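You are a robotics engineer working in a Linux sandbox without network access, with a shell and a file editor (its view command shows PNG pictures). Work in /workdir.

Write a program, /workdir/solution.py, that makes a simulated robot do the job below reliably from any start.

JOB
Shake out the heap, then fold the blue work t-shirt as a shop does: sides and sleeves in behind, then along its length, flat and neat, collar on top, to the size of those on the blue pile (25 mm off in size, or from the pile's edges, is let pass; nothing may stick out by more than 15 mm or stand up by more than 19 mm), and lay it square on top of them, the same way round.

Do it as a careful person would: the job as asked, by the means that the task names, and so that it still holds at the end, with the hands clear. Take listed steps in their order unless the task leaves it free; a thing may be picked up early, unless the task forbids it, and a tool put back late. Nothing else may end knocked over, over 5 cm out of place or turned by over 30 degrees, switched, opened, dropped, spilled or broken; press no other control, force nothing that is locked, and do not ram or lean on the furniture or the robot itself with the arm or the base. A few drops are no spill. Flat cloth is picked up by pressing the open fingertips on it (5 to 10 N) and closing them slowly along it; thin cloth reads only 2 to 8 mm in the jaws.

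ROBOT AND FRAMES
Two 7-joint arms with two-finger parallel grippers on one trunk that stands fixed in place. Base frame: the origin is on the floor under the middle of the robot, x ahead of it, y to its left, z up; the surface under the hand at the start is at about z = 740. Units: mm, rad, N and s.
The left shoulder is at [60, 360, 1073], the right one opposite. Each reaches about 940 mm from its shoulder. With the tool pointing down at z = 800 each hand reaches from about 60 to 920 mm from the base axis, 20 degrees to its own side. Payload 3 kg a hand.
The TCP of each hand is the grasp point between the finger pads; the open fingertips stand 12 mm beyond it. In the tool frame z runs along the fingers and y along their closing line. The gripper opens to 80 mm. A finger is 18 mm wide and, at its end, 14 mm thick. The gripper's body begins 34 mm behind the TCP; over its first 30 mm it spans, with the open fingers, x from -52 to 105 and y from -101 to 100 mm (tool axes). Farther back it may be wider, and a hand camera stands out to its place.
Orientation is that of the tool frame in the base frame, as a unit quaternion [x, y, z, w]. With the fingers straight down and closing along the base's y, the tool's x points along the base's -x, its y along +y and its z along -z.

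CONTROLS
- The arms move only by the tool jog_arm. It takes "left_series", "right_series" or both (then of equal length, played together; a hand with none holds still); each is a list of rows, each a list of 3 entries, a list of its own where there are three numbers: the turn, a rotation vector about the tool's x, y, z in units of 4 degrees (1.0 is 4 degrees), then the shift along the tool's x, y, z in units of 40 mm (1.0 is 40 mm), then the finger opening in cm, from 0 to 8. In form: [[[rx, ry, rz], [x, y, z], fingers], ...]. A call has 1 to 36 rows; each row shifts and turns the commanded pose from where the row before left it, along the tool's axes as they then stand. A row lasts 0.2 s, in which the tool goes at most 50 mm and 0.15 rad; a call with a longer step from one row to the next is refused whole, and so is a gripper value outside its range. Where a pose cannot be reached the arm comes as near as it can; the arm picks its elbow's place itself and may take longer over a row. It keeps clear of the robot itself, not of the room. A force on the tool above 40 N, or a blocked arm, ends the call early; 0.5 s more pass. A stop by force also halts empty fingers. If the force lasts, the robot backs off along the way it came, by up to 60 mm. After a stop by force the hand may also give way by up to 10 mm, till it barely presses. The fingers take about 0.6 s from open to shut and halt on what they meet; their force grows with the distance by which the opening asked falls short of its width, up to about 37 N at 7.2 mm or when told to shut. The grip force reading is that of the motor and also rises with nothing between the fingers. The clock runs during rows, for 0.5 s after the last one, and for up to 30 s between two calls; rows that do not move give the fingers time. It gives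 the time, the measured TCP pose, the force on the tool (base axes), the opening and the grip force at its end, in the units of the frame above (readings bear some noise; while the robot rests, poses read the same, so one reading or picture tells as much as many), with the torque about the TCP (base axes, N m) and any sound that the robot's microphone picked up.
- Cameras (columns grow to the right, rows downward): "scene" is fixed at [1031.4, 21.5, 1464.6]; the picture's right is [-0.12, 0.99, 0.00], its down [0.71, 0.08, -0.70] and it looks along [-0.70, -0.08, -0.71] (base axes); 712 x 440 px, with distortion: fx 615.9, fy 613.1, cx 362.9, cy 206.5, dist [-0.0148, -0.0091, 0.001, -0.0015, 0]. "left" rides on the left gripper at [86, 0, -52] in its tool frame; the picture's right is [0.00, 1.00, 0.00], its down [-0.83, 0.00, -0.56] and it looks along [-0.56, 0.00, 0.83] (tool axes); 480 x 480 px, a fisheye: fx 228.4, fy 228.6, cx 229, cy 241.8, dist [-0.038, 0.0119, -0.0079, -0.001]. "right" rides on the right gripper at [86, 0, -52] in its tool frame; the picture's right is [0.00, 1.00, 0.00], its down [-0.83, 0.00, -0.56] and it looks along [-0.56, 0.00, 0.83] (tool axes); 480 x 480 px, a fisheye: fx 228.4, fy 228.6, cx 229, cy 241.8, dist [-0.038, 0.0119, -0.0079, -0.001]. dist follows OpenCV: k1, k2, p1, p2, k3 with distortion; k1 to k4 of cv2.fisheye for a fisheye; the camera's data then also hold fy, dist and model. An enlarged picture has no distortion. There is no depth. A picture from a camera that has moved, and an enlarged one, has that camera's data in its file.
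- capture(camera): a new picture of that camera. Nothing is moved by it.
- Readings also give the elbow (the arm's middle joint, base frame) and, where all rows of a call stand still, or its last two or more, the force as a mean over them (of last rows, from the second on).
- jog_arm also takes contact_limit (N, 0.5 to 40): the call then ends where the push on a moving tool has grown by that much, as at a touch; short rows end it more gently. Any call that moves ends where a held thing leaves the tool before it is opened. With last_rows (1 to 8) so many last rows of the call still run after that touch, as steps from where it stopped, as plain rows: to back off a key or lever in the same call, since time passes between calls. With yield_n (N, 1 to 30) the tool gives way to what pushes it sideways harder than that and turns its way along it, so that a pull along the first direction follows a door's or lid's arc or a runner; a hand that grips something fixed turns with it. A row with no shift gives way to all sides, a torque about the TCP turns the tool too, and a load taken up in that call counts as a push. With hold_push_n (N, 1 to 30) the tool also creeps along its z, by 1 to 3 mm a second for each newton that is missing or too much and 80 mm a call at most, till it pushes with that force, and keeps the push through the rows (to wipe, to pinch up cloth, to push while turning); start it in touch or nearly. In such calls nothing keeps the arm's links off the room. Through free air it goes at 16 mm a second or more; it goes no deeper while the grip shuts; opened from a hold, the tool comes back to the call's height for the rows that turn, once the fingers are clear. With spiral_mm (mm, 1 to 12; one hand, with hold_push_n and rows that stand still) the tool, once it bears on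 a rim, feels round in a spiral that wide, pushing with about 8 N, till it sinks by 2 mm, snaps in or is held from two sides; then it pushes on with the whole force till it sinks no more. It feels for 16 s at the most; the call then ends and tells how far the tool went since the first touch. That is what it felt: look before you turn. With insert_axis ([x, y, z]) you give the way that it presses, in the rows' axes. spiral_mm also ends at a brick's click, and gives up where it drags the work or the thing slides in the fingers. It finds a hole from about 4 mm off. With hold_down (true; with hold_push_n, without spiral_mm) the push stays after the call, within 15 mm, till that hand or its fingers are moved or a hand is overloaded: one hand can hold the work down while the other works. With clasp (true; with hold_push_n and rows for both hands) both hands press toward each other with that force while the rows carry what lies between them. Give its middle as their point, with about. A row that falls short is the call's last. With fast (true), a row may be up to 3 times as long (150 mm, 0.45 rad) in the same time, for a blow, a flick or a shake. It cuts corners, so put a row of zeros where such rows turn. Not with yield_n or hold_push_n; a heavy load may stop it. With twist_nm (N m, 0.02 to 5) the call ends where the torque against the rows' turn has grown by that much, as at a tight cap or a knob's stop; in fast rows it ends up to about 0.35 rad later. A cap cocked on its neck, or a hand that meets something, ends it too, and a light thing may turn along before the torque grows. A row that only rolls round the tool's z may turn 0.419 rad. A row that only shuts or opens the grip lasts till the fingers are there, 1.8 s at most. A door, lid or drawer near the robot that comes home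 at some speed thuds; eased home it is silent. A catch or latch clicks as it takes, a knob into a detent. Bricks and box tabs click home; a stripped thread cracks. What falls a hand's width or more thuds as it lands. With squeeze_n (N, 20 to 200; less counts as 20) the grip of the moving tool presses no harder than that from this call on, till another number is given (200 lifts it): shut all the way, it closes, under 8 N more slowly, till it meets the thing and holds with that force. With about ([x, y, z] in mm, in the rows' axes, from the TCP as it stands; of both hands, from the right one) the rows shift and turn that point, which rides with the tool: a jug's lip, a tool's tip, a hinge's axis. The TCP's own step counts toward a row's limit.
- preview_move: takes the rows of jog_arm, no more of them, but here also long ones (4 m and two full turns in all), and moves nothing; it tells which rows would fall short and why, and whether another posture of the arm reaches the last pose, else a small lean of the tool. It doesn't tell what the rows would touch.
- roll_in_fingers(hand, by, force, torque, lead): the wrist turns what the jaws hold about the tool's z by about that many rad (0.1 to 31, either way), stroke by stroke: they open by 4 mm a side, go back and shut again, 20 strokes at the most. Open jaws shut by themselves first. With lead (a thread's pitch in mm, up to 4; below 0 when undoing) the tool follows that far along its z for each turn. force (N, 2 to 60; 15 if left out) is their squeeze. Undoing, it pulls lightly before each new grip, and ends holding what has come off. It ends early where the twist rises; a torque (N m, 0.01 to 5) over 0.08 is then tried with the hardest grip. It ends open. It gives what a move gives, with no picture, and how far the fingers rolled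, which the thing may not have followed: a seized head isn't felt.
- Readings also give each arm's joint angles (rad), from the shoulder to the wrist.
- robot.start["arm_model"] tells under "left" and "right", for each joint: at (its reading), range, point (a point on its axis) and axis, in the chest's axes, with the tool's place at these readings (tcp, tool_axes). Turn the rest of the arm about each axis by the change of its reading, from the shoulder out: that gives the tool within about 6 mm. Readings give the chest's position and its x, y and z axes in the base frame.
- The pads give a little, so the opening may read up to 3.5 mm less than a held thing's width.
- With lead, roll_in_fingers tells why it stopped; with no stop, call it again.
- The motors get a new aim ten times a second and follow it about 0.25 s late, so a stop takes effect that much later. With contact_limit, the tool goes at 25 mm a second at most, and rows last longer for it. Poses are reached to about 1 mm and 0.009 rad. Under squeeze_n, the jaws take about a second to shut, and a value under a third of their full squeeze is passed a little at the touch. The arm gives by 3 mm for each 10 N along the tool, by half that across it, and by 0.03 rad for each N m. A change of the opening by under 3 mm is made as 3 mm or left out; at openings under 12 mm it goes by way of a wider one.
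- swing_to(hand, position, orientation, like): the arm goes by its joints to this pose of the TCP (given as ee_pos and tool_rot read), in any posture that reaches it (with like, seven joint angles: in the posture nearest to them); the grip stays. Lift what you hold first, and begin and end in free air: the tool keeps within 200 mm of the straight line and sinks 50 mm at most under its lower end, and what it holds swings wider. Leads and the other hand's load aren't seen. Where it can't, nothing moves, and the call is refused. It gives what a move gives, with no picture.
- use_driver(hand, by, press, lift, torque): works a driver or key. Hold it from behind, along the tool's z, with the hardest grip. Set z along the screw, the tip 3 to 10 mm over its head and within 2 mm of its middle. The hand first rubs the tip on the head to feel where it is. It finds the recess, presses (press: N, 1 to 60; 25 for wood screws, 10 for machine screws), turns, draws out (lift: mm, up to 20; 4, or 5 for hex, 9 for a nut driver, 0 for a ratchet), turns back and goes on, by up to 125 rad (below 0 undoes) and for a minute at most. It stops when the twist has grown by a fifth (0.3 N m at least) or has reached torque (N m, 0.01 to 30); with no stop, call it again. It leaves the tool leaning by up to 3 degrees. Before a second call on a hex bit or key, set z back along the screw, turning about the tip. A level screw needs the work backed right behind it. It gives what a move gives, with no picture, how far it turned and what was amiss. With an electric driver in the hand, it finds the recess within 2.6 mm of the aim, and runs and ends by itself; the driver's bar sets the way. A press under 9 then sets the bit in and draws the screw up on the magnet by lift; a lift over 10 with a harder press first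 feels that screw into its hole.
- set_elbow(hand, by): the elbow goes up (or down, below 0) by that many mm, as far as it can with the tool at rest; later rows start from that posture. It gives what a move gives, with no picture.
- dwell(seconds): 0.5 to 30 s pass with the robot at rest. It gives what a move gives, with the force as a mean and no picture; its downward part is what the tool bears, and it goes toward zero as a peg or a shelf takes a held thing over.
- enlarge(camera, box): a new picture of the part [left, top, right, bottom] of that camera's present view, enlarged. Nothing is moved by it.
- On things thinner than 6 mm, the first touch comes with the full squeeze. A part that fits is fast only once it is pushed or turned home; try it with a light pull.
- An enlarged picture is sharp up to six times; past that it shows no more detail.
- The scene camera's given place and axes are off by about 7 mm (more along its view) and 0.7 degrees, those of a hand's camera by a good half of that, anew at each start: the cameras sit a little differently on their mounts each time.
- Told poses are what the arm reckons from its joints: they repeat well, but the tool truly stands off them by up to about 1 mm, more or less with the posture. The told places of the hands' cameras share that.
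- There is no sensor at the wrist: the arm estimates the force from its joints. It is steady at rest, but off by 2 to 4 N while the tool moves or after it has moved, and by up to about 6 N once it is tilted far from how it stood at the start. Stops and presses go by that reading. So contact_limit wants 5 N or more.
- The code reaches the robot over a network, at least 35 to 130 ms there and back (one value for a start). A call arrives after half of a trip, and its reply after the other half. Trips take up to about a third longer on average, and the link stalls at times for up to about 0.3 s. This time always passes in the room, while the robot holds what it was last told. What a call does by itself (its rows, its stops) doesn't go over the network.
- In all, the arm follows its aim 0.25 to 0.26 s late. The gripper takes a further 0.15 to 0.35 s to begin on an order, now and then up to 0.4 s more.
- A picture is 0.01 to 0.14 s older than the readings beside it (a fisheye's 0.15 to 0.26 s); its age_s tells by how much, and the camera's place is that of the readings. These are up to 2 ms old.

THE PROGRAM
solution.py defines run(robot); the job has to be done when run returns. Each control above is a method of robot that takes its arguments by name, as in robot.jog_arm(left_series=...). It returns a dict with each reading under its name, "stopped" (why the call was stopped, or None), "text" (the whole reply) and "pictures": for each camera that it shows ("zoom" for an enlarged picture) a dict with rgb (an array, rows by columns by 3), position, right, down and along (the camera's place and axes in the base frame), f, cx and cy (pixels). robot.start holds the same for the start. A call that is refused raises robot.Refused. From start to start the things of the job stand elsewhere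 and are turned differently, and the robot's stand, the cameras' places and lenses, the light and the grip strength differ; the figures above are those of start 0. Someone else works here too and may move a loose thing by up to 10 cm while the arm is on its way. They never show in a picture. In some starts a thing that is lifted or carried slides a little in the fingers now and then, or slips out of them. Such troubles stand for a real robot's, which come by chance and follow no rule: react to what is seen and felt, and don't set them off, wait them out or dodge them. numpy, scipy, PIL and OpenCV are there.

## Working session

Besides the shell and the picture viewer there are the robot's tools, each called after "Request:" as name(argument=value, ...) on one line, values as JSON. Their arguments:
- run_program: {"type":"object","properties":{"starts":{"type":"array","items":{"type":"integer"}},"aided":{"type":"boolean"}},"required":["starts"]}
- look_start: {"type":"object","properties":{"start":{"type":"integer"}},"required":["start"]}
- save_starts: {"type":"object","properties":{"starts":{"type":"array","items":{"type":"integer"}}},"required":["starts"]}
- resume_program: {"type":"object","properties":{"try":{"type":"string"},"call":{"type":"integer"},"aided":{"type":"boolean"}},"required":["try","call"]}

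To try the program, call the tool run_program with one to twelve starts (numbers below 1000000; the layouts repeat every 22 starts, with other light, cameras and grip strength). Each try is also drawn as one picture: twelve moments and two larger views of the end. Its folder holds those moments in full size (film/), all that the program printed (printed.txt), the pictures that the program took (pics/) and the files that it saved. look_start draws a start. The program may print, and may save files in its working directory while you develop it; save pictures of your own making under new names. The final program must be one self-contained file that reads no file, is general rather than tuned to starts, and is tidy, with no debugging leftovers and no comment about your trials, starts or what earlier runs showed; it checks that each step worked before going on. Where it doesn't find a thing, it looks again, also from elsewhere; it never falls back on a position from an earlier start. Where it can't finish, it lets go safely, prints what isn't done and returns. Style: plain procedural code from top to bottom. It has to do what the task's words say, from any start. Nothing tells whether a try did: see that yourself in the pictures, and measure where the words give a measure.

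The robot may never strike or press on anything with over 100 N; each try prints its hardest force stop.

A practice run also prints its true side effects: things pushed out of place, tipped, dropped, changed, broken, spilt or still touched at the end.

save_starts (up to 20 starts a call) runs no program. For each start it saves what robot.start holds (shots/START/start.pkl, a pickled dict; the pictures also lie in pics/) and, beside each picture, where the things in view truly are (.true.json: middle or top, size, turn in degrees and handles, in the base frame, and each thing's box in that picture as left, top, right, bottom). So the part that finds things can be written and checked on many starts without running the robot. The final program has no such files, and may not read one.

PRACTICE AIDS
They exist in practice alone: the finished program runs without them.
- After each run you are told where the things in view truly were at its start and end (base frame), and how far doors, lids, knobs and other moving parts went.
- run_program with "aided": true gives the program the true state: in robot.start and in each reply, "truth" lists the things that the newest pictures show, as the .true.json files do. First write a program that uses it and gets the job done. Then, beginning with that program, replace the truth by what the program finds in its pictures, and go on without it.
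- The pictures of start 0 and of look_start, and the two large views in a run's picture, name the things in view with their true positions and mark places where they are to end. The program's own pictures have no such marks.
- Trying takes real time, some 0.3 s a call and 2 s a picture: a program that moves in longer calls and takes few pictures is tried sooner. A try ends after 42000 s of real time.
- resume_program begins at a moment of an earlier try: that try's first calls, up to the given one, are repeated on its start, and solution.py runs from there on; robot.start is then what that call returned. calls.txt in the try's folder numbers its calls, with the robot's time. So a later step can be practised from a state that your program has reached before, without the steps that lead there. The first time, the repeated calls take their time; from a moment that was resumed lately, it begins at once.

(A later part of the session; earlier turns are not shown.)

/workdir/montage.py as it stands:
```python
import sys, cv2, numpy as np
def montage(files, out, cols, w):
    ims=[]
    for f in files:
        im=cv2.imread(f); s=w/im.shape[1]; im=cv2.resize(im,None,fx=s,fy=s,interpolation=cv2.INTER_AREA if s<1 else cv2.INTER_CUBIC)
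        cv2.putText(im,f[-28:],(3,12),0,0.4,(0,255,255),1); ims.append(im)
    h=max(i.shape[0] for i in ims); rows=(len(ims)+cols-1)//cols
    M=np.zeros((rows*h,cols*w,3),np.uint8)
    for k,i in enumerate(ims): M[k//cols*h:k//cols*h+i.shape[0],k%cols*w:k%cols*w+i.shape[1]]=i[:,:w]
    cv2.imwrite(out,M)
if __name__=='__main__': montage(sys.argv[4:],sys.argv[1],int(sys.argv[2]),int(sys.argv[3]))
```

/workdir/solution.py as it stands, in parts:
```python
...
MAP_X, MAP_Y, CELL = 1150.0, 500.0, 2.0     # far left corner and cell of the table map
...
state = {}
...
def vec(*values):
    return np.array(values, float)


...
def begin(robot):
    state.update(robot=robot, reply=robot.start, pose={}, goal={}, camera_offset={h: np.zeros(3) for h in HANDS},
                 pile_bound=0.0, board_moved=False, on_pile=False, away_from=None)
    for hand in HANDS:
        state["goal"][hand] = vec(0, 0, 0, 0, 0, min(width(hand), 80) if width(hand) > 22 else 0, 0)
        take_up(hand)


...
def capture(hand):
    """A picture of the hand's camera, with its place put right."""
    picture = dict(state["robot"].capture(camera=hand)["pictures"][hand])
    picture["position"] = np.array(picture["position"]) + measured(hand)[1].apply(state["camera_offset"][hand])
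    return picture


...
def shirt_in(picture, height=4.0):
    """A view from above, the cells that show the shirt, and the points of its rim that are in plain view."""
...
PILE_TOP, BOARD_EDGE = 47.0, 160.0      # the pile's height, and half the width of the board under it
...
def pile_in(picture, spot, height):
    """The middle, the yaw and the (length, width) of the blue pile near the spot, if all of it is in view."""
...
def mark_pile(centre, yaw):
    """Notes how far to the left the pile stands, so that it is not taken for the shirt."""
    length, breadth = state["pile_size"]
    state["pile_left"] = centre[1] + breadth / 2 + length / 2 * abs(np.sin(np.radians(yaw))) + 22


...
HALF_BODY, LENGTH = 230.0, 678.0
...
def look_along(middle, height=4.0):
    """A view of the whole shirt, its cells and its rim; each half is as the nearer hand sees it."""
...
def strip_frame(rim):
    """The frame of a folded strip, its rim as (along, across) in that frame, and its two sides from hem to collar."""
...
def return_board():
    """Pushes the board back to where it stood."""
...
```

View /workdir/m1.png

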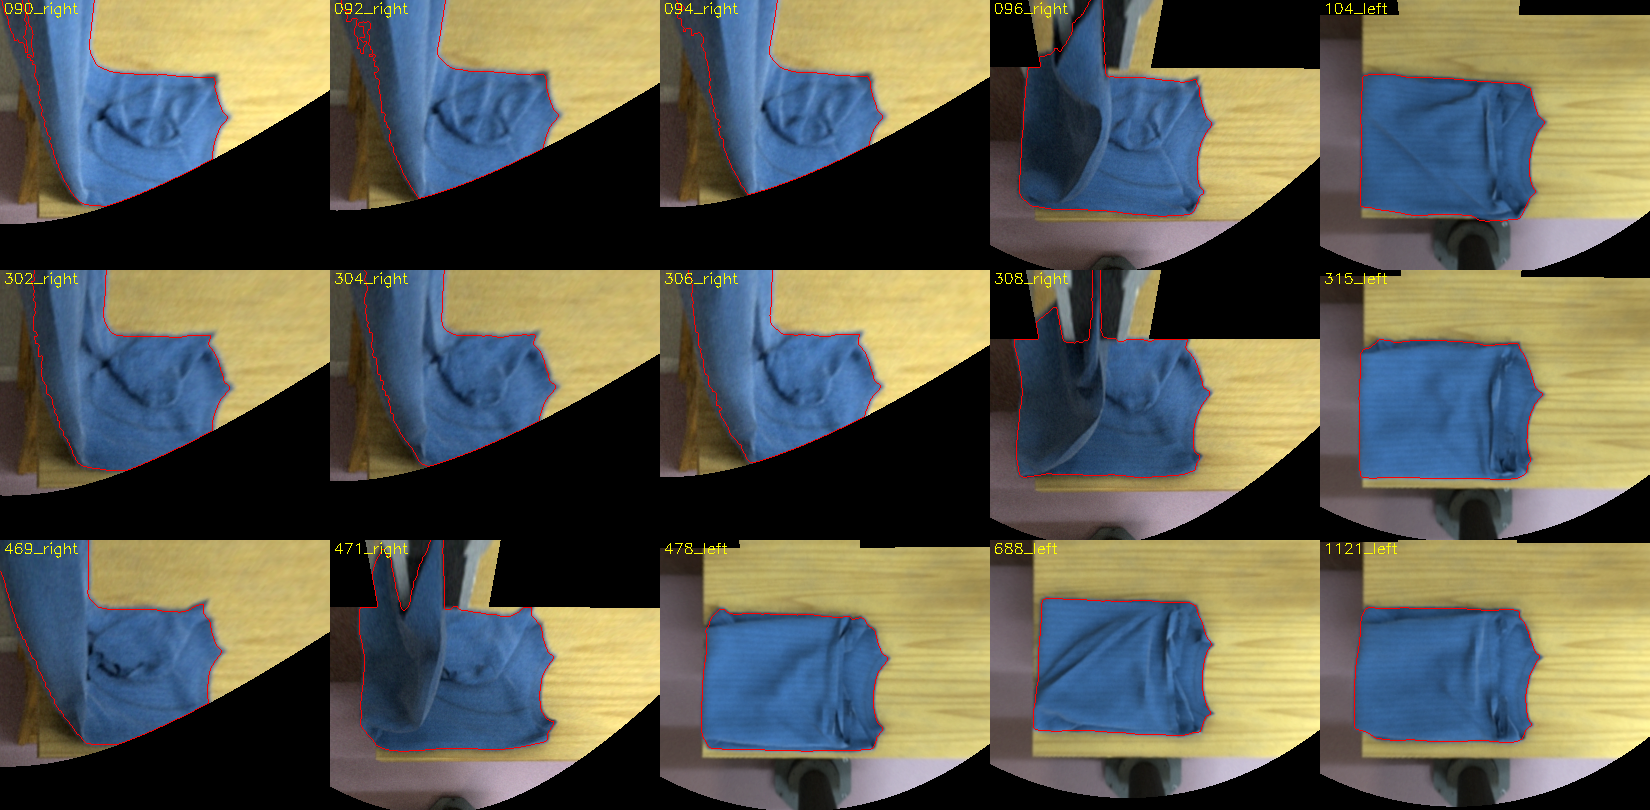

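```bash
cd /workdir && python3 montage.py m1.png 5 330 runs/047_start96/pics/{708_right,723_left,734_right,736_right,742_right,744_right,752_right,759_right,770_right,786_right}.png
cat > t30.py <<'E'
import glob,json,sys
exec(open('solution.py').read())
def load(f):
    p=json.load(open(f)); p['rgb']=cv2.imread(f[:-5]+'.png')[...,::-1].copy(); p['position']=np.array(p['position']); return p
for d in sorted(glob.glob('runs/04[237]_start*')):
    fs=sorted(glob.glob(d+'/pics/0[01]*_right.json'))
    P=[load(f) for f in fs]; state['pile_bound']=0
    out=[]
    for f,p in list(zip(fs,P))[1:5]:
        r=pile_in(p,p['position'][:2],PILE_TOP)
        out.append(f"{f[-14:-11]} z{p['position'][2]:.0f} {np.round(r[0]) if r else None} {np.round(r[2]) if r else None}")
    print(d[5:],round(P[1]['f'],1),' | '.join(out))
E
python3 t30.py
```

```text
042_start46 228.4 003 z1209 [ 552. -742.] [342. 274.] | 005 z1120 [ 564. -743.] [344. 274.] | 009 z1120 [ 557. -740.] [344. 274.] | 012 z1157 [ 555. -742.] [344. 274.]
042_start47 228.4 003 z1210 [ 505. -724.] [346. 276.] | 005 z1121 [ 502. -726.] [346. 276.] | 009 z1120 [ 506. -724.] [346. 276.] | 012 z1158 [ 506. -724.] [346. 276.]
042_start48 228.4 003 z1209 [ 546. -859.] [346. 276.] | 005 z1121 [ 546. -861.] [345. 275.] | 009 z1117 [ 547. -863.] [345. 276.] | 012 z1153 [ 548. -862.] [346. 276.]
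042_start49 228.4 003 z1210 [ 463. -662.] [341. 271.] | 005 z1120 [ 458. -663.] [338. 269.] | 009 z1120 [ 463. -661.] [337. 269.] | 012 z1157 [ 462. -661.] [338. 270.]
042_start52 228.4 003 z1209 [ 615. -609.] [355. 281.] | 005 z1121 [ 616. -621.] [359. 287.] | 009 z1120 [ 616. -611.] [359. 287.] | 012 z1158 [ 615. -611.] [358. 286.]
042_start56 228.4 003 z1210 [ 568. -765.] [350. 277.] | 005 z1120 [ 568. -766.] [347. 277.] | 009 z1120 [ 570. -766.] [348. 278.] | 012 z1157 [ 569. -766.] [347. 277.]
042_start59 228.4 003 z1210 [ 510. -846.] [351. 281.] | 006 z1121 [ 521. -851.] [350. 279.] | 009 z1120 [ 508. -847.] [351. 281.] | 012 z1157 [ 510. -846.] [350. 278.]
042_start64 228.4 003 z1210 [ 516. -681.] [345. 274.] | 005 z1120 [ 513. -679.] [344. 273.] | 009 z1119 [ 517. -679.] [343. 273.] | 012 z1158 [ 517. -679.] [344. 274.]
042_start66 228.4 003 z1210 [ 606. -717.] [345. 275.] | 005 z1120 [ 619. -717.] [347. 277.] | 009 z1120 [ 612. -717.] [347. 277.] | 012 z1155 [ 611. -717.] [346. 276.]
042_start67 228.4 003 z1210 [ 469. -773.] [342. 270.] | 005 z1120 [ 468. -778.] [339. 270.] | 009 z1120 [ 468. -776.] [338. 270.] | 012 z1158 [ 468. -775.] [339. 271.]
043_start72 228.4 003 z1210 [ 541. -785.] [345. 275.] | 005 z1120 [ 546. -789.] [346. 274.] | 009 z1120 [ 542. -788.] [346. 275.] | 012 z1157 [ 542. -788.] [345. 275.]
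043_start73 228.4 003 z1210 [ 560. -692.] [346. 275.] | 005 z1120 [ 563. -690.] [347. 276.] | 009 z1120 [ 562. -693.] [345. 275.] | 012 z1157 [ 562. -692.] [346. 276.]
043_start75 228.4 003 z1210 [ 548. -732.] [338. 268.] | 005 z1120 [ 546. -734.] [336. 268.] | 009 z1120 [ 551. -732.] [336. 268.] | 012 z1157 [ 551. -732.] [338. 269.]
043_start76 228.4 003 z1208 [ 564. -747.] [335. 268.] | 005 z1118 [ 565. -750.] [335. 267.] | 009 z1117 [ 570. -749.] [334. 267.] | 012 z1155 [ 569. -748.] [336. 268.]
043_start77 228.4 003 z1210 [ 515. -783.] [349. 276.] | 005 z1120 [ 518. -789.] [350. 278.] | 009 z1120 [ 515. -783.] [349. 278.] | 012 z1158 [ 515. -783.] [349. 278.]
043_start79 228.4 003 z1210 [ 470. -707.] [345. 274.] | 005 z1120 [ 469. -700.] [343. 273.] | 009 z1120 [ 469. -706.] [342. 273.] | 012 z1157 [ 469. -706.] [343. 274.]
043_start80 228.4 003 z1210 [ 455. -654.] [348. 275.] | 005 z1121 [ 454. -662.] [345. 275.] | 009 z1119 [ 455. -654.] [344. 275.] | 012 z1158 [ 454. -653.] [345. 276.]
043_start82 228.4 003 z1211 [ 603. -678.] [348. 278.] | 005 z1121 [ 606. -683.] [350. 279.] | 009 z1119 [ 608. -677.] [351. 280.] | 012 z1158 [ 608. -677.] [352. 280.]
043_start85 228.4 003 z1210 [ 456. -836.] [352. 280.] | 005 z1121 [ 459. -842.] [348. 279.] | 009 z1120 [ 454. -837.] [349. 278.] | 012 z1158 [ 454. -837.] [349. 279.]
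043_start87 228.4 003 z1210 [ 565. -696.] [348. 277.] | 005 z1120 [ 563. -694.] [349. 277.] | 009 z1120 [ 566. -695.] [346. 278.] | 012 z1157 [ 567. -695.] [348. 277.]
047_start101 228.4 003 z1210 [ 463. -703.] [350. 278.] | 005 z1120 [ 465. -706.] [351. 279.] | 009 z1120 [ 463. -703.] [351. 280.] | 012 z1158 [ 463. -703.] [352. 280.]
047_start102 228.4 003 z1210 [ 459. -664.] [344. 271.] | 005 z1120 [ 460. -658.] [341. 272.] | 009 z1120 [ 458. -662.] [342. 272.] | 012 z1158 [ 458. -663.] [342. 272.]
047_start105 228.4 003 z1210 [ 468. -721.] [347. 276.] | 005 z1121 [ 461. -729.] [348. 276.] | 009 z1119 [ 469. -722.] [345. 276.] | 012 z1157 [ 468. -721.] [347. 277.]
047_start106 228.4 003 z1210 [ 469. -762.] [344. 273.] | 005 z1120 [ 467. -764.] [342. 273.] | 009 z1120 [ 468. -764.] [341. 273.] | 012 z1158 [ 469. -763.] [343. 273.]
047_start108 228.4 003 z1210 [ 518. -686.] [342. 271.] | 005 z1120 [ 517. -676.] [339. 270.] | 009 z1120 [ 519. -686.] [339. 271.] | 012 z1157 [ 519. -685.] [340. 271.]
047_start88 228.4 003 z1211 [ 607. -714.] [349. 278.] | 005 z1120 [ 615. -719.] [350. 278.] | 009 z1119 [ 612. -714.] [349. 278.] | 012 z1157 [ 611. -713.] [349. 278.]
047_start89 228.4 003 z1210 [ 472. -770.] [345. 273.] | 005 z1120 [ 464. -777.] [344. 274.] | 009 z1120 [ 471. -772.] [343. 274.] | 012 z1157 [ 471. -771.] [344. 274.]
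047_start90 228.4 003 z1210 [ 557. -746.] [341. 273.] | 005 z1120 [ 567. -739.] [340. 272.] | 009 z1120 [ 560. -746.] [338. 271.] | 012 z1157 [ 560. -746.] [342. 272.]
047_start93 228.4 003 z1211 [ 462. -663.] [350. 278.] | 005 z1120 [ 461. -666.] [349. 278.] | 009 z1120 [ 462. -662.] [347. 278.] | 012 z1158 [ 462. -663.] [350. 279.]
047_start96 228.4 003 z1208 [ 613. -616.] [337. 267.] | 005 z1117 [ 619. -614.] [333. 266.] | 009 z1118 [ 621. -614.] [333. 267.] | 012 z1155 [ 620. -613.] [335. 268.]
```

View /workdir/m1.png

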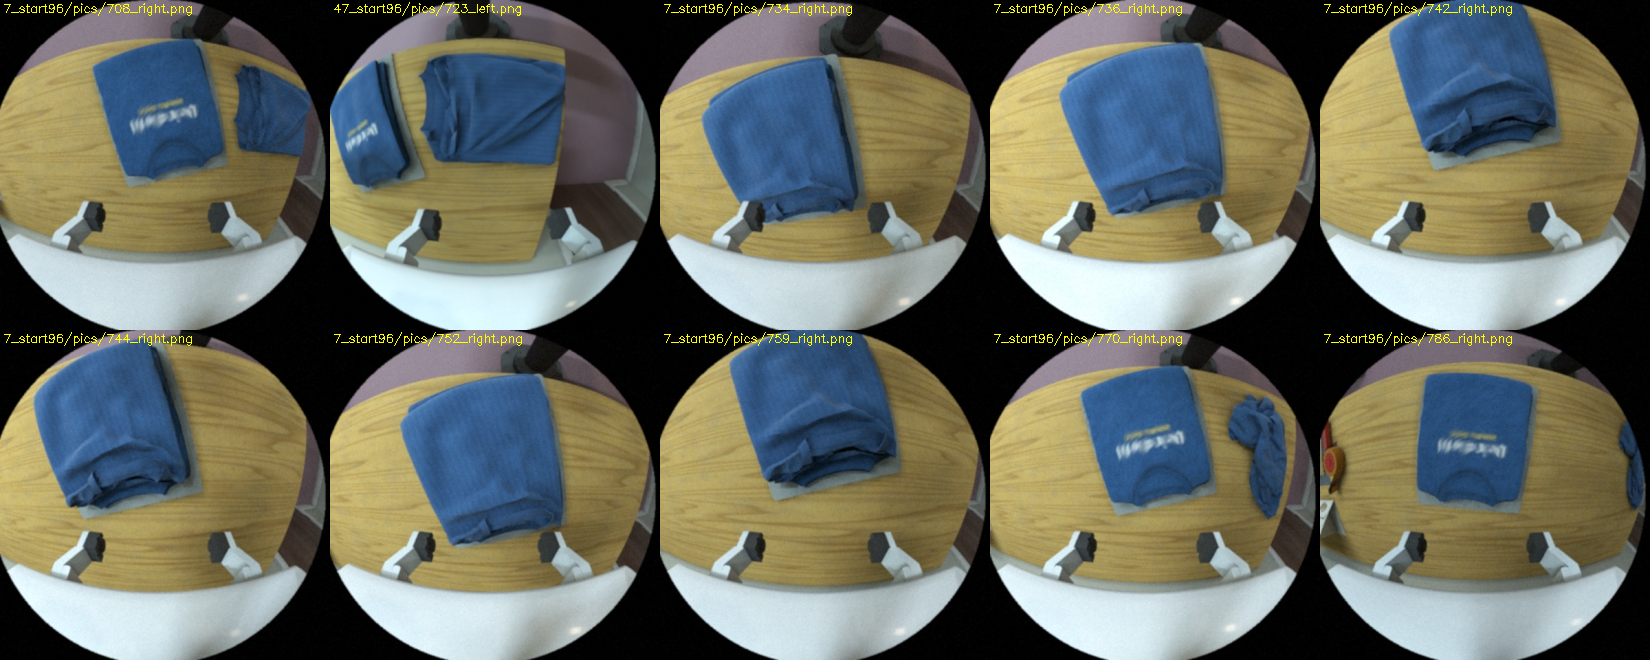

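```bash
cd /workdir && python3 montage.py m1.png 4 400 runs/047_start96/pics/{643_right,657_right,666_right,674_right,1073_right,1086_right,1094_right,740_right}.png
```

```text
(no output)
```

View /workdir/m1.png

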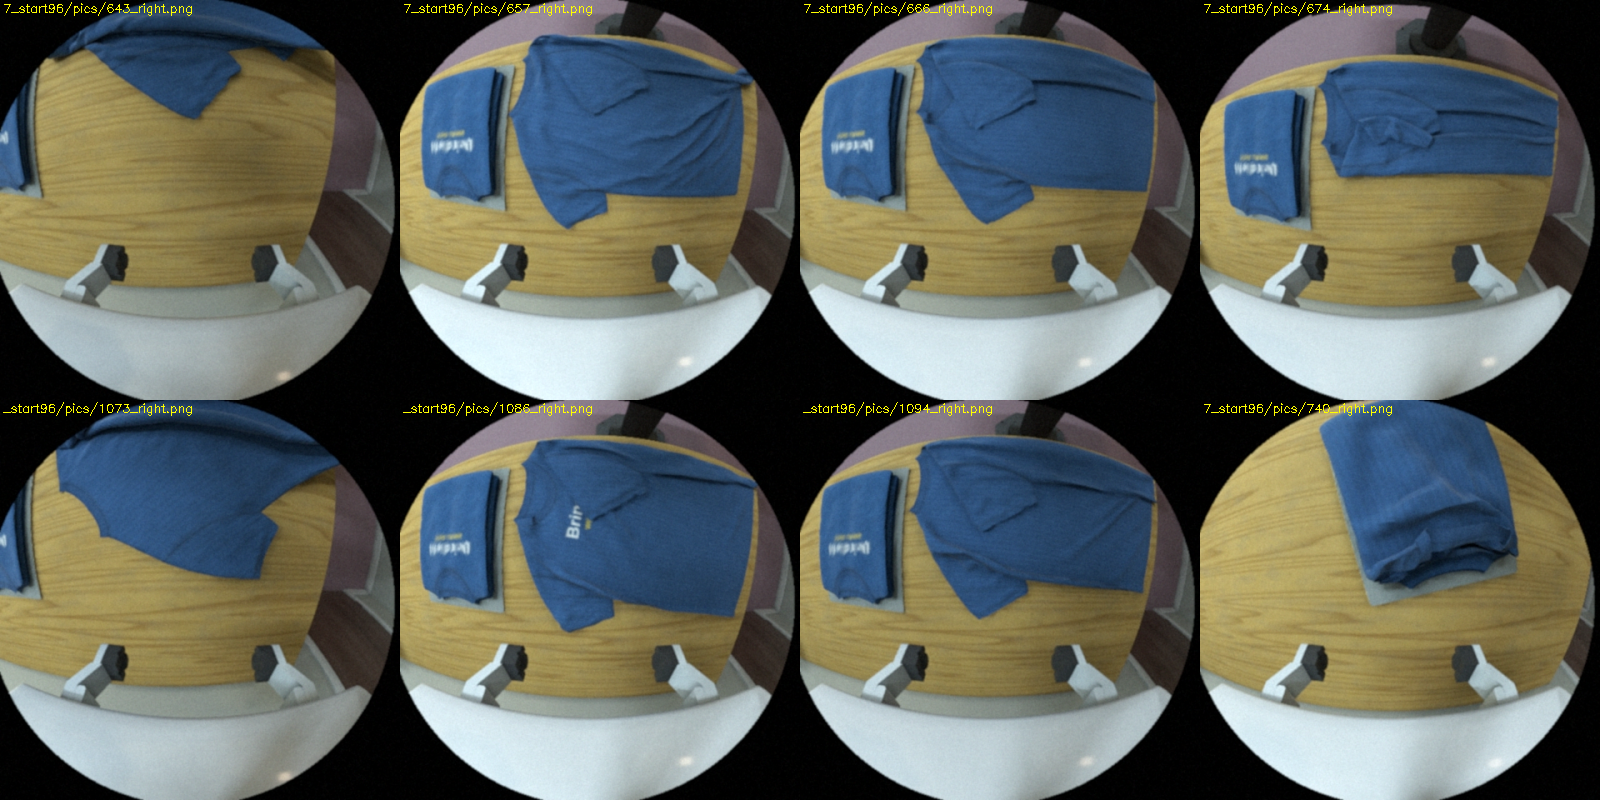

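```bash
cd /workdir && cat > t31.py <<'E'
import glob,json,sys,re
exec(open('old/solution047.py').read())
def load(f):
    p=json.load(open(f)); p['rgb']=cv2.imread(f[:-5]+'.png')[...,::-1].copy(); p['position']=np.array(p['position']); return p
def area(view,mask):
    inner = cv2.erode(mask.astype(np.uint8), np.ones((13, 13))) > 0
    red = cv2.GaussianBlur(view[..., 0].astype(np.float32), (0, 0), 0.8)[inner]
    return int((red > 1.6 * np.median(red) + 12).sum() * CELL ** 2)
for d in sorted(glob.glob('runs/03[0-9]_start*')+glob.glob('runs/04[01237]_start*')):
    fs=sorted([f for f in glob.glob(d+'/pics/*.json') if 'true' not in f and 'scene' not in f],key=lambda f:int(f.split('/')[-1].split('_')[0]))
    try:
        state['pile_bound']=0; p=load(d+'/pics/012_right.json'); c,y,z=pile_in(p,p['position'][:2],PILE_TOP)
    except Exception: continue
    state.update(pile_size=z,breadth=z[1]-8); mark_pile(c,y)
    N=[int(f.split('/')[-1].split('_')[0]) for f in fs]; out=[]; i=8
    pair=lambda i:i+1<len(fs) and 'left' in fs[i] and 'right' in fs[i+1] and N[i+1]==N[i]+1
    while i<len(fs):
        if pair(i):
            try:
                v,m,r=shirt_in(load(fs[i-1])); seq=[f'{area(v,m)}/{m.sum()*4//1000}']
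                while pair(i):
                    L,R=load(fs[i]),load(fs[i+1]); look=lambda *a,**k:{'left':L,'right':R}; i+=2
                    v,m,r=look_along((L['position'][:2]+R['position'][:2])/2); seq.append(area(v,m))
                s=f'prints {seq}'
                try:
                    v,m,r=look_along((L['position'][:2]+R['position'][:2])/2,7)
                    _,along,across,sides=strip_frame(r); w=np.ptp(sides,axis=1)-state['breadth']
                    s+=f' strip dl {np.ptp(along)-LENGTH:.0f} dw {w.min():.0f}..{w.max():.0f}'
                    k=next(k for k in range(i,i+6) if 'left' in fs[k]); p=load(fs[k])
                    if abs(p['position'][2]-1121)<4 and abs(w).max()<35:
                        _,along,across,sides=strip_frame(shirt_in(p,14)[2])
                        s+=f' packet {np.ptp(along):.0f} d {np.ptp(along)-z[0]:.0f} {np.median(np.ptp(sides,axis=1))-z[1]:.0f}'
                except Exception as e: pass
                out.append(s)
            except Setback: i+=1
        else: i+=1
    print(d[5:],np.round(z),' || '.join(out),flush=True)
E
(python3 t31.py > t31.txt 2>&1 &) 
python3 - <<'E'
s=open('/workdir/old/solution047.py').read()
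s+='''

def run(robot):
    jog = robot.jog_arm
    class R:
        def __getattr__(self, k): return getattr(robot, k)
        def jog_arm(self, **k):
            r = jog(**k)
            print(round(r["time"], 1), r["right_ee_pos"], r["right_force"], r["right_ft_torque"], r["right_joint angles"], r["stopped"], [l for l in r["text"].split("\\n") if "reach" in l])
            if r["stopped"]:
                robot.capture(camera="right"); robot.capture(camera="scene")
            return r
    begin(R())
    state.update(pile=vec(531, -425), pile_yaw=27.8, home=vec(615, -714), pile_size=vec(349, 278), near=395, left=240, pile_bound=-163, on_pile=True, board_moved=True)
    state["camera_offset"]["right"][:2] = -4, -1
    with suppress(Setback):
        return_board()
'''
open('/workdir/solution.py','w').write(s)
E
```

```text
(no output)
```

Request:
resume_program(try="047_start88", call=178, aided=true)

```text
start 88: the program ran to its end; ended at 383 s after 19 calls; force stops 0; side effects: none; picture: runs/048_start88/film.png
truly, at the start (base frame, mm): blue work t-shirt middle [649.0, -9.0, 784.0], its own corners (two of the hem, then the upper outer ends) [[631.0, 84.0, 744.0], [669.0, -18.0, 742.0], [513.0, 58.0, 752.0], [702.0, 65.0, 741.0]], the middle of its top edge [628.0, -123.0, 744.0], 12% lying open
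truly, at the end (base frame, mm): blue work t-shirt middle [623.0, -742.0, 798.0], its own corners (two of the hem, then the upper outer ends) [[763.0, -670.0, 799.0], [741.0, -785.0, 799.0], [651.0, -740.0, 792.0], [661.0, -775.0, 801.0]], the middle of its top edge [787.0, -713.0, 789.0], 28% lying open; folded blue t-shirt middle [632.0, -726.0, 777.0], turned -83.0 degrees; folded blue t-shirt middle [646.0, -714.0, 757.0], turned -86.0 degrees; shirt board middle [638.0, -722.0, 744.0], turned -84.0 degrees
364.2 [604.8, -426.0, 1109.1] [-0.3, 1.1, 1.5] [-0.14, -0.09, 0.04] [0.459, 0.129, -0.604, 1.799, 0.044, 1.445, -0.159] None []
365.5 [603.9, -424.8, 1108.8] [1.0, -0.1, 1.4] [-0.02, 0.03, 0.0] [0.461, 0.126, -0.602, 1.803, 0.04, 1.443, -0.155] None []
369.5 [447.6, -261.8, 929.2] [0.4, -0.1, 1.3] [0.0, 0.13, 0.03] [0.333, -0.202, -0.059, 2.724, -0.284, 0.604, 1.592] None []
370.8 [448.1, -262.0, 770.1] [-0.2, -0.6, 1.5] [-0.09, -0.14, 0.02] [0.368, 0.333, -0.178, 2.655, -0.689, 0.143, 1.969] None []
371.9 [448.2, -262.0, 755.4] [-0.2, -0.2, 1.9] [-0.04, -0.13, 0.07] [0.457, 0.393, -0.257, 2.641, -0.667, 0.096, 1.972] None []
372.9 [458.9, -284.0, 755.7] [-2.7, 4.9, 1.2] [-0.2, 0.08, -0.17] [0.449, 0.398, -0.278, 2.646, -0.468, 0.079, 1.745] None []
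373.9 [491.9, -323.2, 755.8] [-3.8, 6.0, 0.3] [-0.14, -0.1, 0.18] [0.337, 0.431, -0.26, 2.573, -0.431, 0.108, 1.679] None []
374.8 [521.8, -365.8, 756.0] [-2.3, 3.5, 0.0] [-0.2, 0.03, 0.08] [0.199, 0.464, -0.213, 2.492, -0.367, 0.148, 1.604] None []
375.8 [547.4, -408.4, 755.7] [-2.1, 5.9, 0.6] [-0.13, 0.08, 0.14] [0.079, 0.501, -0.171, 2.402, -0.305, 0.208, 1.524] None []
376.7 [569.7, -453.9, 756.1] [-2.7, 6.1, 0.9] [-0.19, -0.18, 0.3] [-0.024, 0.541, -0.152, 2.313, -0.305, 0.246, 1.517] None []
377.7 [590.9, -501.6, 755.4] [-1.3, 5.6, 0.7] [-0.17, -0.03, 0.2] [-0.12, 0.59, -0.129, 2.204, -0.248, 0.307, 1.452] None []
378.6 [605.7, -551.1, 756.3] [-0.7, 5.2, -0.2] [-0.34, 0.11, 0.23] [-0.194, 0.637, -0.129, 2.103, -0.197, 0.356, 1.412] None []
379.6 [604.9, -521.1, 755.8] [-0.1, -0.4, 0.5] [-0.05, -0.19, -0.03] [-0.124, 0.623, -0.147, 2.138, -0.206, 0.344, 1.475] None []
380.9 [605.0, -519.8, 948.4] [-0.4, -0.6, 1.0] [-0.14, 0.04, -0.06] [-0.099, 0.197, -0.159, 2.171, -0.182, 0.733, 1.401] None []
383.1 [673.2, -705.8, 1109.6] [-1.2, -1.1, 0.3] [0.03, -0.06, -0.1] [-0.45, 0.658, -0.056, 0.99, -0.066, 1.642, -0.496] None []
```

```bash
cd /workdir && cp solution.py exp048.py && cp old/solution047.py solution.py && cat runs/048_start88/printed.txt && sed 's/prints //g; s/_start/s/; s/strip //g' t31.txt | tr -d "'"
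```

```text
364.2 [604.8, -426.0, 1109.1] [-0.3, 1.1, 1.5] [-0.14, -0.09, 0.04] [0.459, 0.129, -0.604, 1.799, 0.044, 1.445, -0.159] None []
365.5 [603.9, -424.8, 1108.8] [1.0, -0.1, 1.4] [-0.02, 0.03, 0.0] [0.461, 0.126, -0.602, 1.803, 0.04, 1.443, -0.155] None []
369.5 [447.6, -261.8, 929.2] [0.4, -0.1, 1.3] [0.0, 0.13, 0.03] [0.333, -0.202, -0.059, 2.724, -0.284, 0.604, 1.592] None []
370.8 [448.1, -262.0, 770.1] [-0.2, -0.6, 1.5] [-0.09, -0.14, 0.02] [0.368, 0.333, -0.178, 2.655, -0.689, 0.143, 1.969] None []
371.9 [448.2, -262.0, 755.4] [-0.2, -0.2, 1.9] [-0.04, -0.13, 0.07] [0.457, 0.393, -0.257, 2.641, -0.667, 0.096, 1.972] None []
372.9 [458.9, -284.0, 755.7] [-2.7, 4.9, 1.2] [-0.2, 0.08, -0.17] [0.449, 0.398, -0.278, 2.646, -0.468, 0.079, 1.745] None []
373.9 [491.9, -323.2, 755.8] [-3.8, 6.0, 0.3] [-0.14, -0.1, 0.18] [0.337, 0.431, -0.26, 2.573, -0.431, 0.108, 1.679] None []
374.8 [521.8, -365.8, 756.0] [-2.3, 3.5, 0.0] [-0.2, 0.03, 0.08] [0.199, 0.464, -0.213, 2.492, -0.367, 0.148, 1.604] None []
375.8 [547.4, -408.4, 755.7] [-2.1, 5.9, 0.6] [-0.13, 0.08, 0.14] [0.079, 0.501, -0.171, 2.402, -0.305, 0.208, 1.524] None []
376.7 [569.7, -453.9, 756.1] [-2.7, 6.1, 0.9] [-0.19, -0.18, 0.3] [-0.024, 0.541, -0.152, 2.313, -0.305, 0.246, 1.517] None []
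377.7 [590.9, -501.6, 755.4] [-1.3, 5.6, 0.7] [-0.17, -0.03, 0.2] [-0.12, 0.59, -0.129, 2.204, -0.248, 0.307, 1.452] None []
378.6 [605.7, -551.1, 756.3] [-0.7, 5.2, -0.2] [-0.34, 0.11, 0.23] [-0.194, 0.637, -0.129, 2.103, -0.197, 0.356, 1.412] None []
379.6 [604.9, -521.1, 755.8] [-0.1, -0.4, 0.5] [-0.05, -0.19, -0.03] [-0.124, 0.623, -0.147, 2.138, -0.206, 0.344, 1.475] None []
380.9 [605.0, -519.8, 948.4] [-0.4, -0.6, 1.0] [-0.14, 0.04, -0.06] [-0.099, 0.197, -0.159, 2.171, -0.182, 0.733, 1.401] None []
383.1 [673.2, -705.8, 1109.6] [-1.2, -1.1, 0.3] [0.03, -0.06, -0.1] [-0.45, 0.658, -0.056, 0.99, -0.066, 1.642, -0.496] None []
030s1 [344. 274.] [3304/117, 328, 0, 0, 0] dl 2 dw -6..16 packet 363 d 18 -1
030s2 [352. 282.] [4332/123, 0, 292, 0, 0] dl -11 dw 6..12 packet 354 d 2 4
030s3 [352. 280.] [5224/122, 0, 572, 0, 0] dl 8 dw -2..17 packet 359 d 7 15
030s6 [347. 278.] [2872/123, 388, 404, 0, 0] dl -5 dw 1..15 packet 348 d 1 -1
030s7 [340. 270.] [2984/112, 0, 0, 0, 0] dl -5 dw 0..6 packet 353 d 13 -5
030s9 [345. 275.] [3652/117, 0, 0, 0, 0] dl 6 dw 1..13 packet 361 d 17 5
032s10 [341. 271.] [3600/111, 0, 0, 0, 0] dl -8 dw -3..13 packet 328 d -13 1
032s11 [348. 276.] [3188/115, 0, 116, 0, 0] dl 8 dw -2..14 packet 355 d 7 -2
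032s14 [346. 275.] [1588/109, 0, 0, 0, 0] dl -2 dw -3..11 packet 344 d -2 -7
032s16 [347. 277.] [4272/108, 0, 152, 0, 0] dl 10 dw -5..7 packet 353 d 6 1
032s17 [347. 277.] [3876/115, 16, 168, 0, 0] dl -1 dw 6..16 packet 340 d -7 1
032s18 [349. 278.] [3972/113, 0, 16, 0, 0] dl 6 dw -1..11 packet 351 d 3 3
037s0 [346. 278.] [3964/114, 0, 188, 0, 0] dl -9 dw -7..3 packet 359 d 12 -7
037s1 [345. 274.] [3000/121, 0, 0, 0, 396] dl 2 dw 2..12 packet 358 d 14 1
037s10 [341. 271.] [1500/109, 0, 0, 0, 0] dl -10 dw -3..3 packet 344 d 3 -5
037s14 [346. 275.] [3164/118, 0, 0, 0, 0] dl -3 dw -3..11 packet 345 d -2 -5
037s15 [344. 274.] [3548/116, 0, 0, 0, 0] dl 7 dw 0..14 packet 323 d -21 0
037s17 [347. 276.] [4280/117, 0, 0, 0, 0] dl 3 dw -3..11 packet 342 d -5 -8
037s19 [344. 273.] [3668/111, 44, 0, 0, 0] dl -7 dw -5..13 packet 326 d -18 -2
037s20 [344. 274.] [3156/109, 0, 0, 0, 0] dl 9 dw 4..12 packet 361 d 17 18
037s5 [346. 275.] [4300/112, 0, 0, 0, 0] dl 25 dw -1..17
037s8 [353. 281.] [3324/109, 0, 824] dl -8 dw 76..204
038s11 [348. 276.] [3788/112, 0, 92, 0, 0] dl 5 dw 6..12 packet 355 d 7 8 || [4192/112, 0, 20, 0, 0] dl -0 dw -0..8
038s3 [352. 280.] [3732/119, 0, 132, 0] dl 9 dw 88..199 || [0/109, 2512] dl -70 dw -188..224 || [0/129, 2192, 0, 0] dl 10 dw -3..9 packet 349 d -3 4
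038s4 [338. 269.] [3920/121, 0, 0, 0, 0] dl 3 dw -3..13 packet 325 d -13 5 || [228/134, 1136, 0, 0] dl 3 dw -3..9 packet 338 d 0 2
038s5 [346. 275.] [3968/118, 0, 12, 0, 0] dl 16 dw 5..13 || [0/140, 1996, 0, 0] dl 18 dw 4..18 packet 366 d 20 10
038s6 [347. 278.] [5888/144, 0, 284, 0, 0] dl -4 dw 9..15
038s7 [340. 271.] [68/133, 2032, 0] dl -0 dw 35..163
038s8 [353. 281.] [3360/104, 0] dl -7 dw 111..250 || [0/123, 1136] dl -27 dw -226..223 || [0/133, 1964, 0, 52] dl -2 dw -2..13 packet 353 d 0 7
039s24 [342. 274.] [2508/116, 0, 0, 0, 0] dl 9 dw 1..15 packet 364 d 23 7
039s25 [347. 276.] [3416/113, 0, 252, 0, 0] dl 9 dw -3..10 packet 354 d 7 -3
039s26 [345. 275.] [3296/120, 0, 0, 0, 0] dl -5 dw -4..5 packet 344 d -0 -7
039s27 [344. 276.] [3324/120, 0, 28, 0, 0] dl 10 dw 2..8 packet 363 d 19 6
039s30 [349. 279.] [2912/105, 0, 1096, 84, 0] dl 3 dw -2..8 packet 348 d -2 -3
039s31 [347. 276.] [3236/126, 0, 324, 0, 0] dl 3 dw -4..10 packet 356 d 10 -7
039s33 [346. 276.] [3552/122, 0, 16, 0, 0] dl -2 dw -4..10 packet 354 d 7 -1
039s34 [349. 278.] [3612/119, 0, 516, 0, 0] dl -2 dw -8..10 packet 336 d -13 -5
040s28 [352. 280.] [3492/109, 0, 504, 0, 0] dl 11 dw -12..10 packet 358 d 6 -4
040s29 [352. 282.] [3736/116, 0, 284, 0, 0] dl -1 dw 0..4 packet 359 d 6 -8
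040s31 [347. 277.] [4064/121, 0, 220, 0, 0] dl 1 dw -6..10 packet 351 d 5 -4
040s34 [349. 279.] [3160/121, 0, 176, 0, 0] dl 1 dw -2..4 packet 329 d -21 -6
040s35 [347. 276.] [3680/109, 0, 0, 0, 0] dl 13 dw 3..10 packet 360 d 13 1
040s38 [350. 281.] [3376/113, 0, 224, 0, 0] dl 5 dw 4..10 packet 352 d 1 -2
040s40 [346. 277.] [5320/124, 0, 932, 0, 0] dl 7 dw 3..11 packet 348 d 2 3
040s43 [346. 276.] [4548/120, 0, 0, 0, 0] dl 17 dw 2..12 packet 355 d 9 2
041s26 [345. 275.] [3092/117, 0, 0, 0, 0] dl -7 dw -3..3 packet 326 d -19 -9
041s28 [353. 280.] [4044/117, 0] dl 17 dw 140..258 || [96/253, 0, 0] dl 16 dw -3..11 packet 362 d 9 8
041s32 [348. 277.] [1856/111, 0, 36, 0, 0] dl 6 dw -3..7 packet 320 d -28 -8
041s36 [351. 280.] [4140/121, 0, 156, 0, 0] dl -8 dw 3..7 packet 358 d 7 -8
041s37 [346. 276.] [4232/120, 0, 0, 0, 0] dl -5 dw -4..5 packet 340 d -6 -6
041s39 [345. 276.] [4104/119, 0, 0, 0, 0] dl 6 dw -9..7 packet 366 d 21 -7
041s41 [342. 273.] [3772/119, 0, 0, 0, 0] dl 13 dw -11..7 packet 320 d -23 -1
041s42 [360. 287.] [4800/126, 0, 1708, 0, 0] dl 12 dw 4..14 packet 374 d 14 15 || [2584/113, 0, 1328] dl -1 dw 79..206 || [656/129, 1520] dl -20 dw -141..223
042s46 [344. 274.] [2068/107, 0, 0, 0, 8] dl 2 dw 0..6 packet 355 d 11 -6
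042s47 [346. 276.] [4580/120, 0, 120, 0, 0] dl -3 dw 2..10 packet 353 d 7 4
042s48 [346. 276.] [0/135, 2184, 0, 0] dl 13 dw -6..13 packet 332 d -14 7
042s49 [338. 270.] [3456/114, 0, 0, 0, 0] dl 3 dw -0..8 packet 359 d 21 2
042s52 [358. 286.] [2776/108, 0, 1348, 0, 0] dl -1 dw -5..17 packet 351 d -6 -1
042s56 [347. 277.] [3204/120, 0, 124, 0, 0] dl -1 dw -1..11 packet 316 d -31 1
042s59 [350. 278.] [3400/107, 272, 312, 0, 0] dl 4 dw 4..12 packet 294 d -56 -1
042s64 [344. 274.] [3244/113, 0, 248, 0, 0] dl 11 dw -12..8 packet 351 d 7 0
042s66 [346. 276.] [2688/112, 0, 44, 0, 0] dl -1 dw -8..2 packet 357 d 11 -5
042s67 [339. 271.] [2748/114, 0, 0, 0, 0] dl 7 dw -5..11 packet 364 d 25 6
043s72 [345. 275.] [4036/125, 0, 40, 0, 0] dl 2 dw 1..7 packet 355 d 11 5
043s73 [346. 276.] [3588/111, 0, 64, 0, 0] dl 6 dw 0..9 packet 361 d 15 4
043s75 [338. 269.] [3240/117, 0, 0, 0, 0] dl -10 dw -3..3 packet 359 d 21 -2
043s76 [336. 268.] [3724/115, 0, 0, 0, 0] dl 0 dw -14..12 packet 343 d 7 4
043s77 [349. 278.] [3408/113, 0, 0, 0, 12] dl -0 dw -3..9 packet 346 d -3 -8
043s79 [343. 274.] [3212/120, 0, 0, 0, 0] dl 7 dw 1..11 packet 352 d 9 8 || [1528/98, 0, 8, 0, 0] dl 6 dw -4..20 packet 360 d 17 9
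043s80 [345. 276.] [4480/118, 0, 0, 0, 0] dl -8 dw -9..6 packet 350 d 5 -8
043s82 [352. 280.] [4772/112, 0, 48, 0, 0] dl -3 dw -4..6 packet 348 d -4 -4
043s85 [349. 279.] [3044/113, 0, 64, 0, 0] dl 8 dw -6..8 packet 326 d -23 -8
043s87 [348. 277.] [3464/127, 0, 272, 0, 0] dl 1 dw -1..7 packet 354 d 6 -2
047s101 [352. 280.] [4528/120, 0, 780, 0, 0] dl 2 dw 3..11 packet 371 d 20 1
047s102 [342. 272.] [2936/117, 0, 212, 0, 0] dl 15 dw 4..12 packet 360 d 18 13
047s105 [347. 277.] [4092/116, 0, 876, 0, 0] dl 2 dw -0..8 packet 353 d 7 -7
047s106 [343. 273.] [4660/120, 0, 0, 0, 0] dl 3 dw -5..7 packet 366 d 23 -4
047s108 [340. 271.] [3256/118, 0, 312, 0, 0] dl 14 dw 2..17 packet 369 d 29 7
047s88 [349. 278.] [3764/118, 0, 56, 0, 4] dl -3 dw -6..10 packet 359 d 9 -2
047s89 [344. 274.] [4968/124, 0, 364, 0, 0] dl 1 dw -6..10 packet 348 d 5 -4
047s90 [342. 272.] [3568/112, 32, 168, 0, 0] dl 17 dw -8..6 packet 365 d 23 6
047s93 [350. 279.] [3484/117, 0, 900, 0, 0] dl 15 dw -1..7 packet 360 d 10 -5
047s96 [335. 268.] [3688/108, 0, 96, 0, 0] dl 4 dw -2..8 packet 370 d 36 7 || [0/122, 1616, 0, 0] dl 18 dw -2..12 packet 368 d 33 6 || [0/121, 1580, 0, 0] dl -4 dw 2..14 packet 371 d 37 4 || [0/44, 0, 0, 0] dl -4 dw -12..6 packet 354 d 20 -3 || [0/116, 2132, 0, 0] dl 10 dw -10..6 packet 369 d 35 -2
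```

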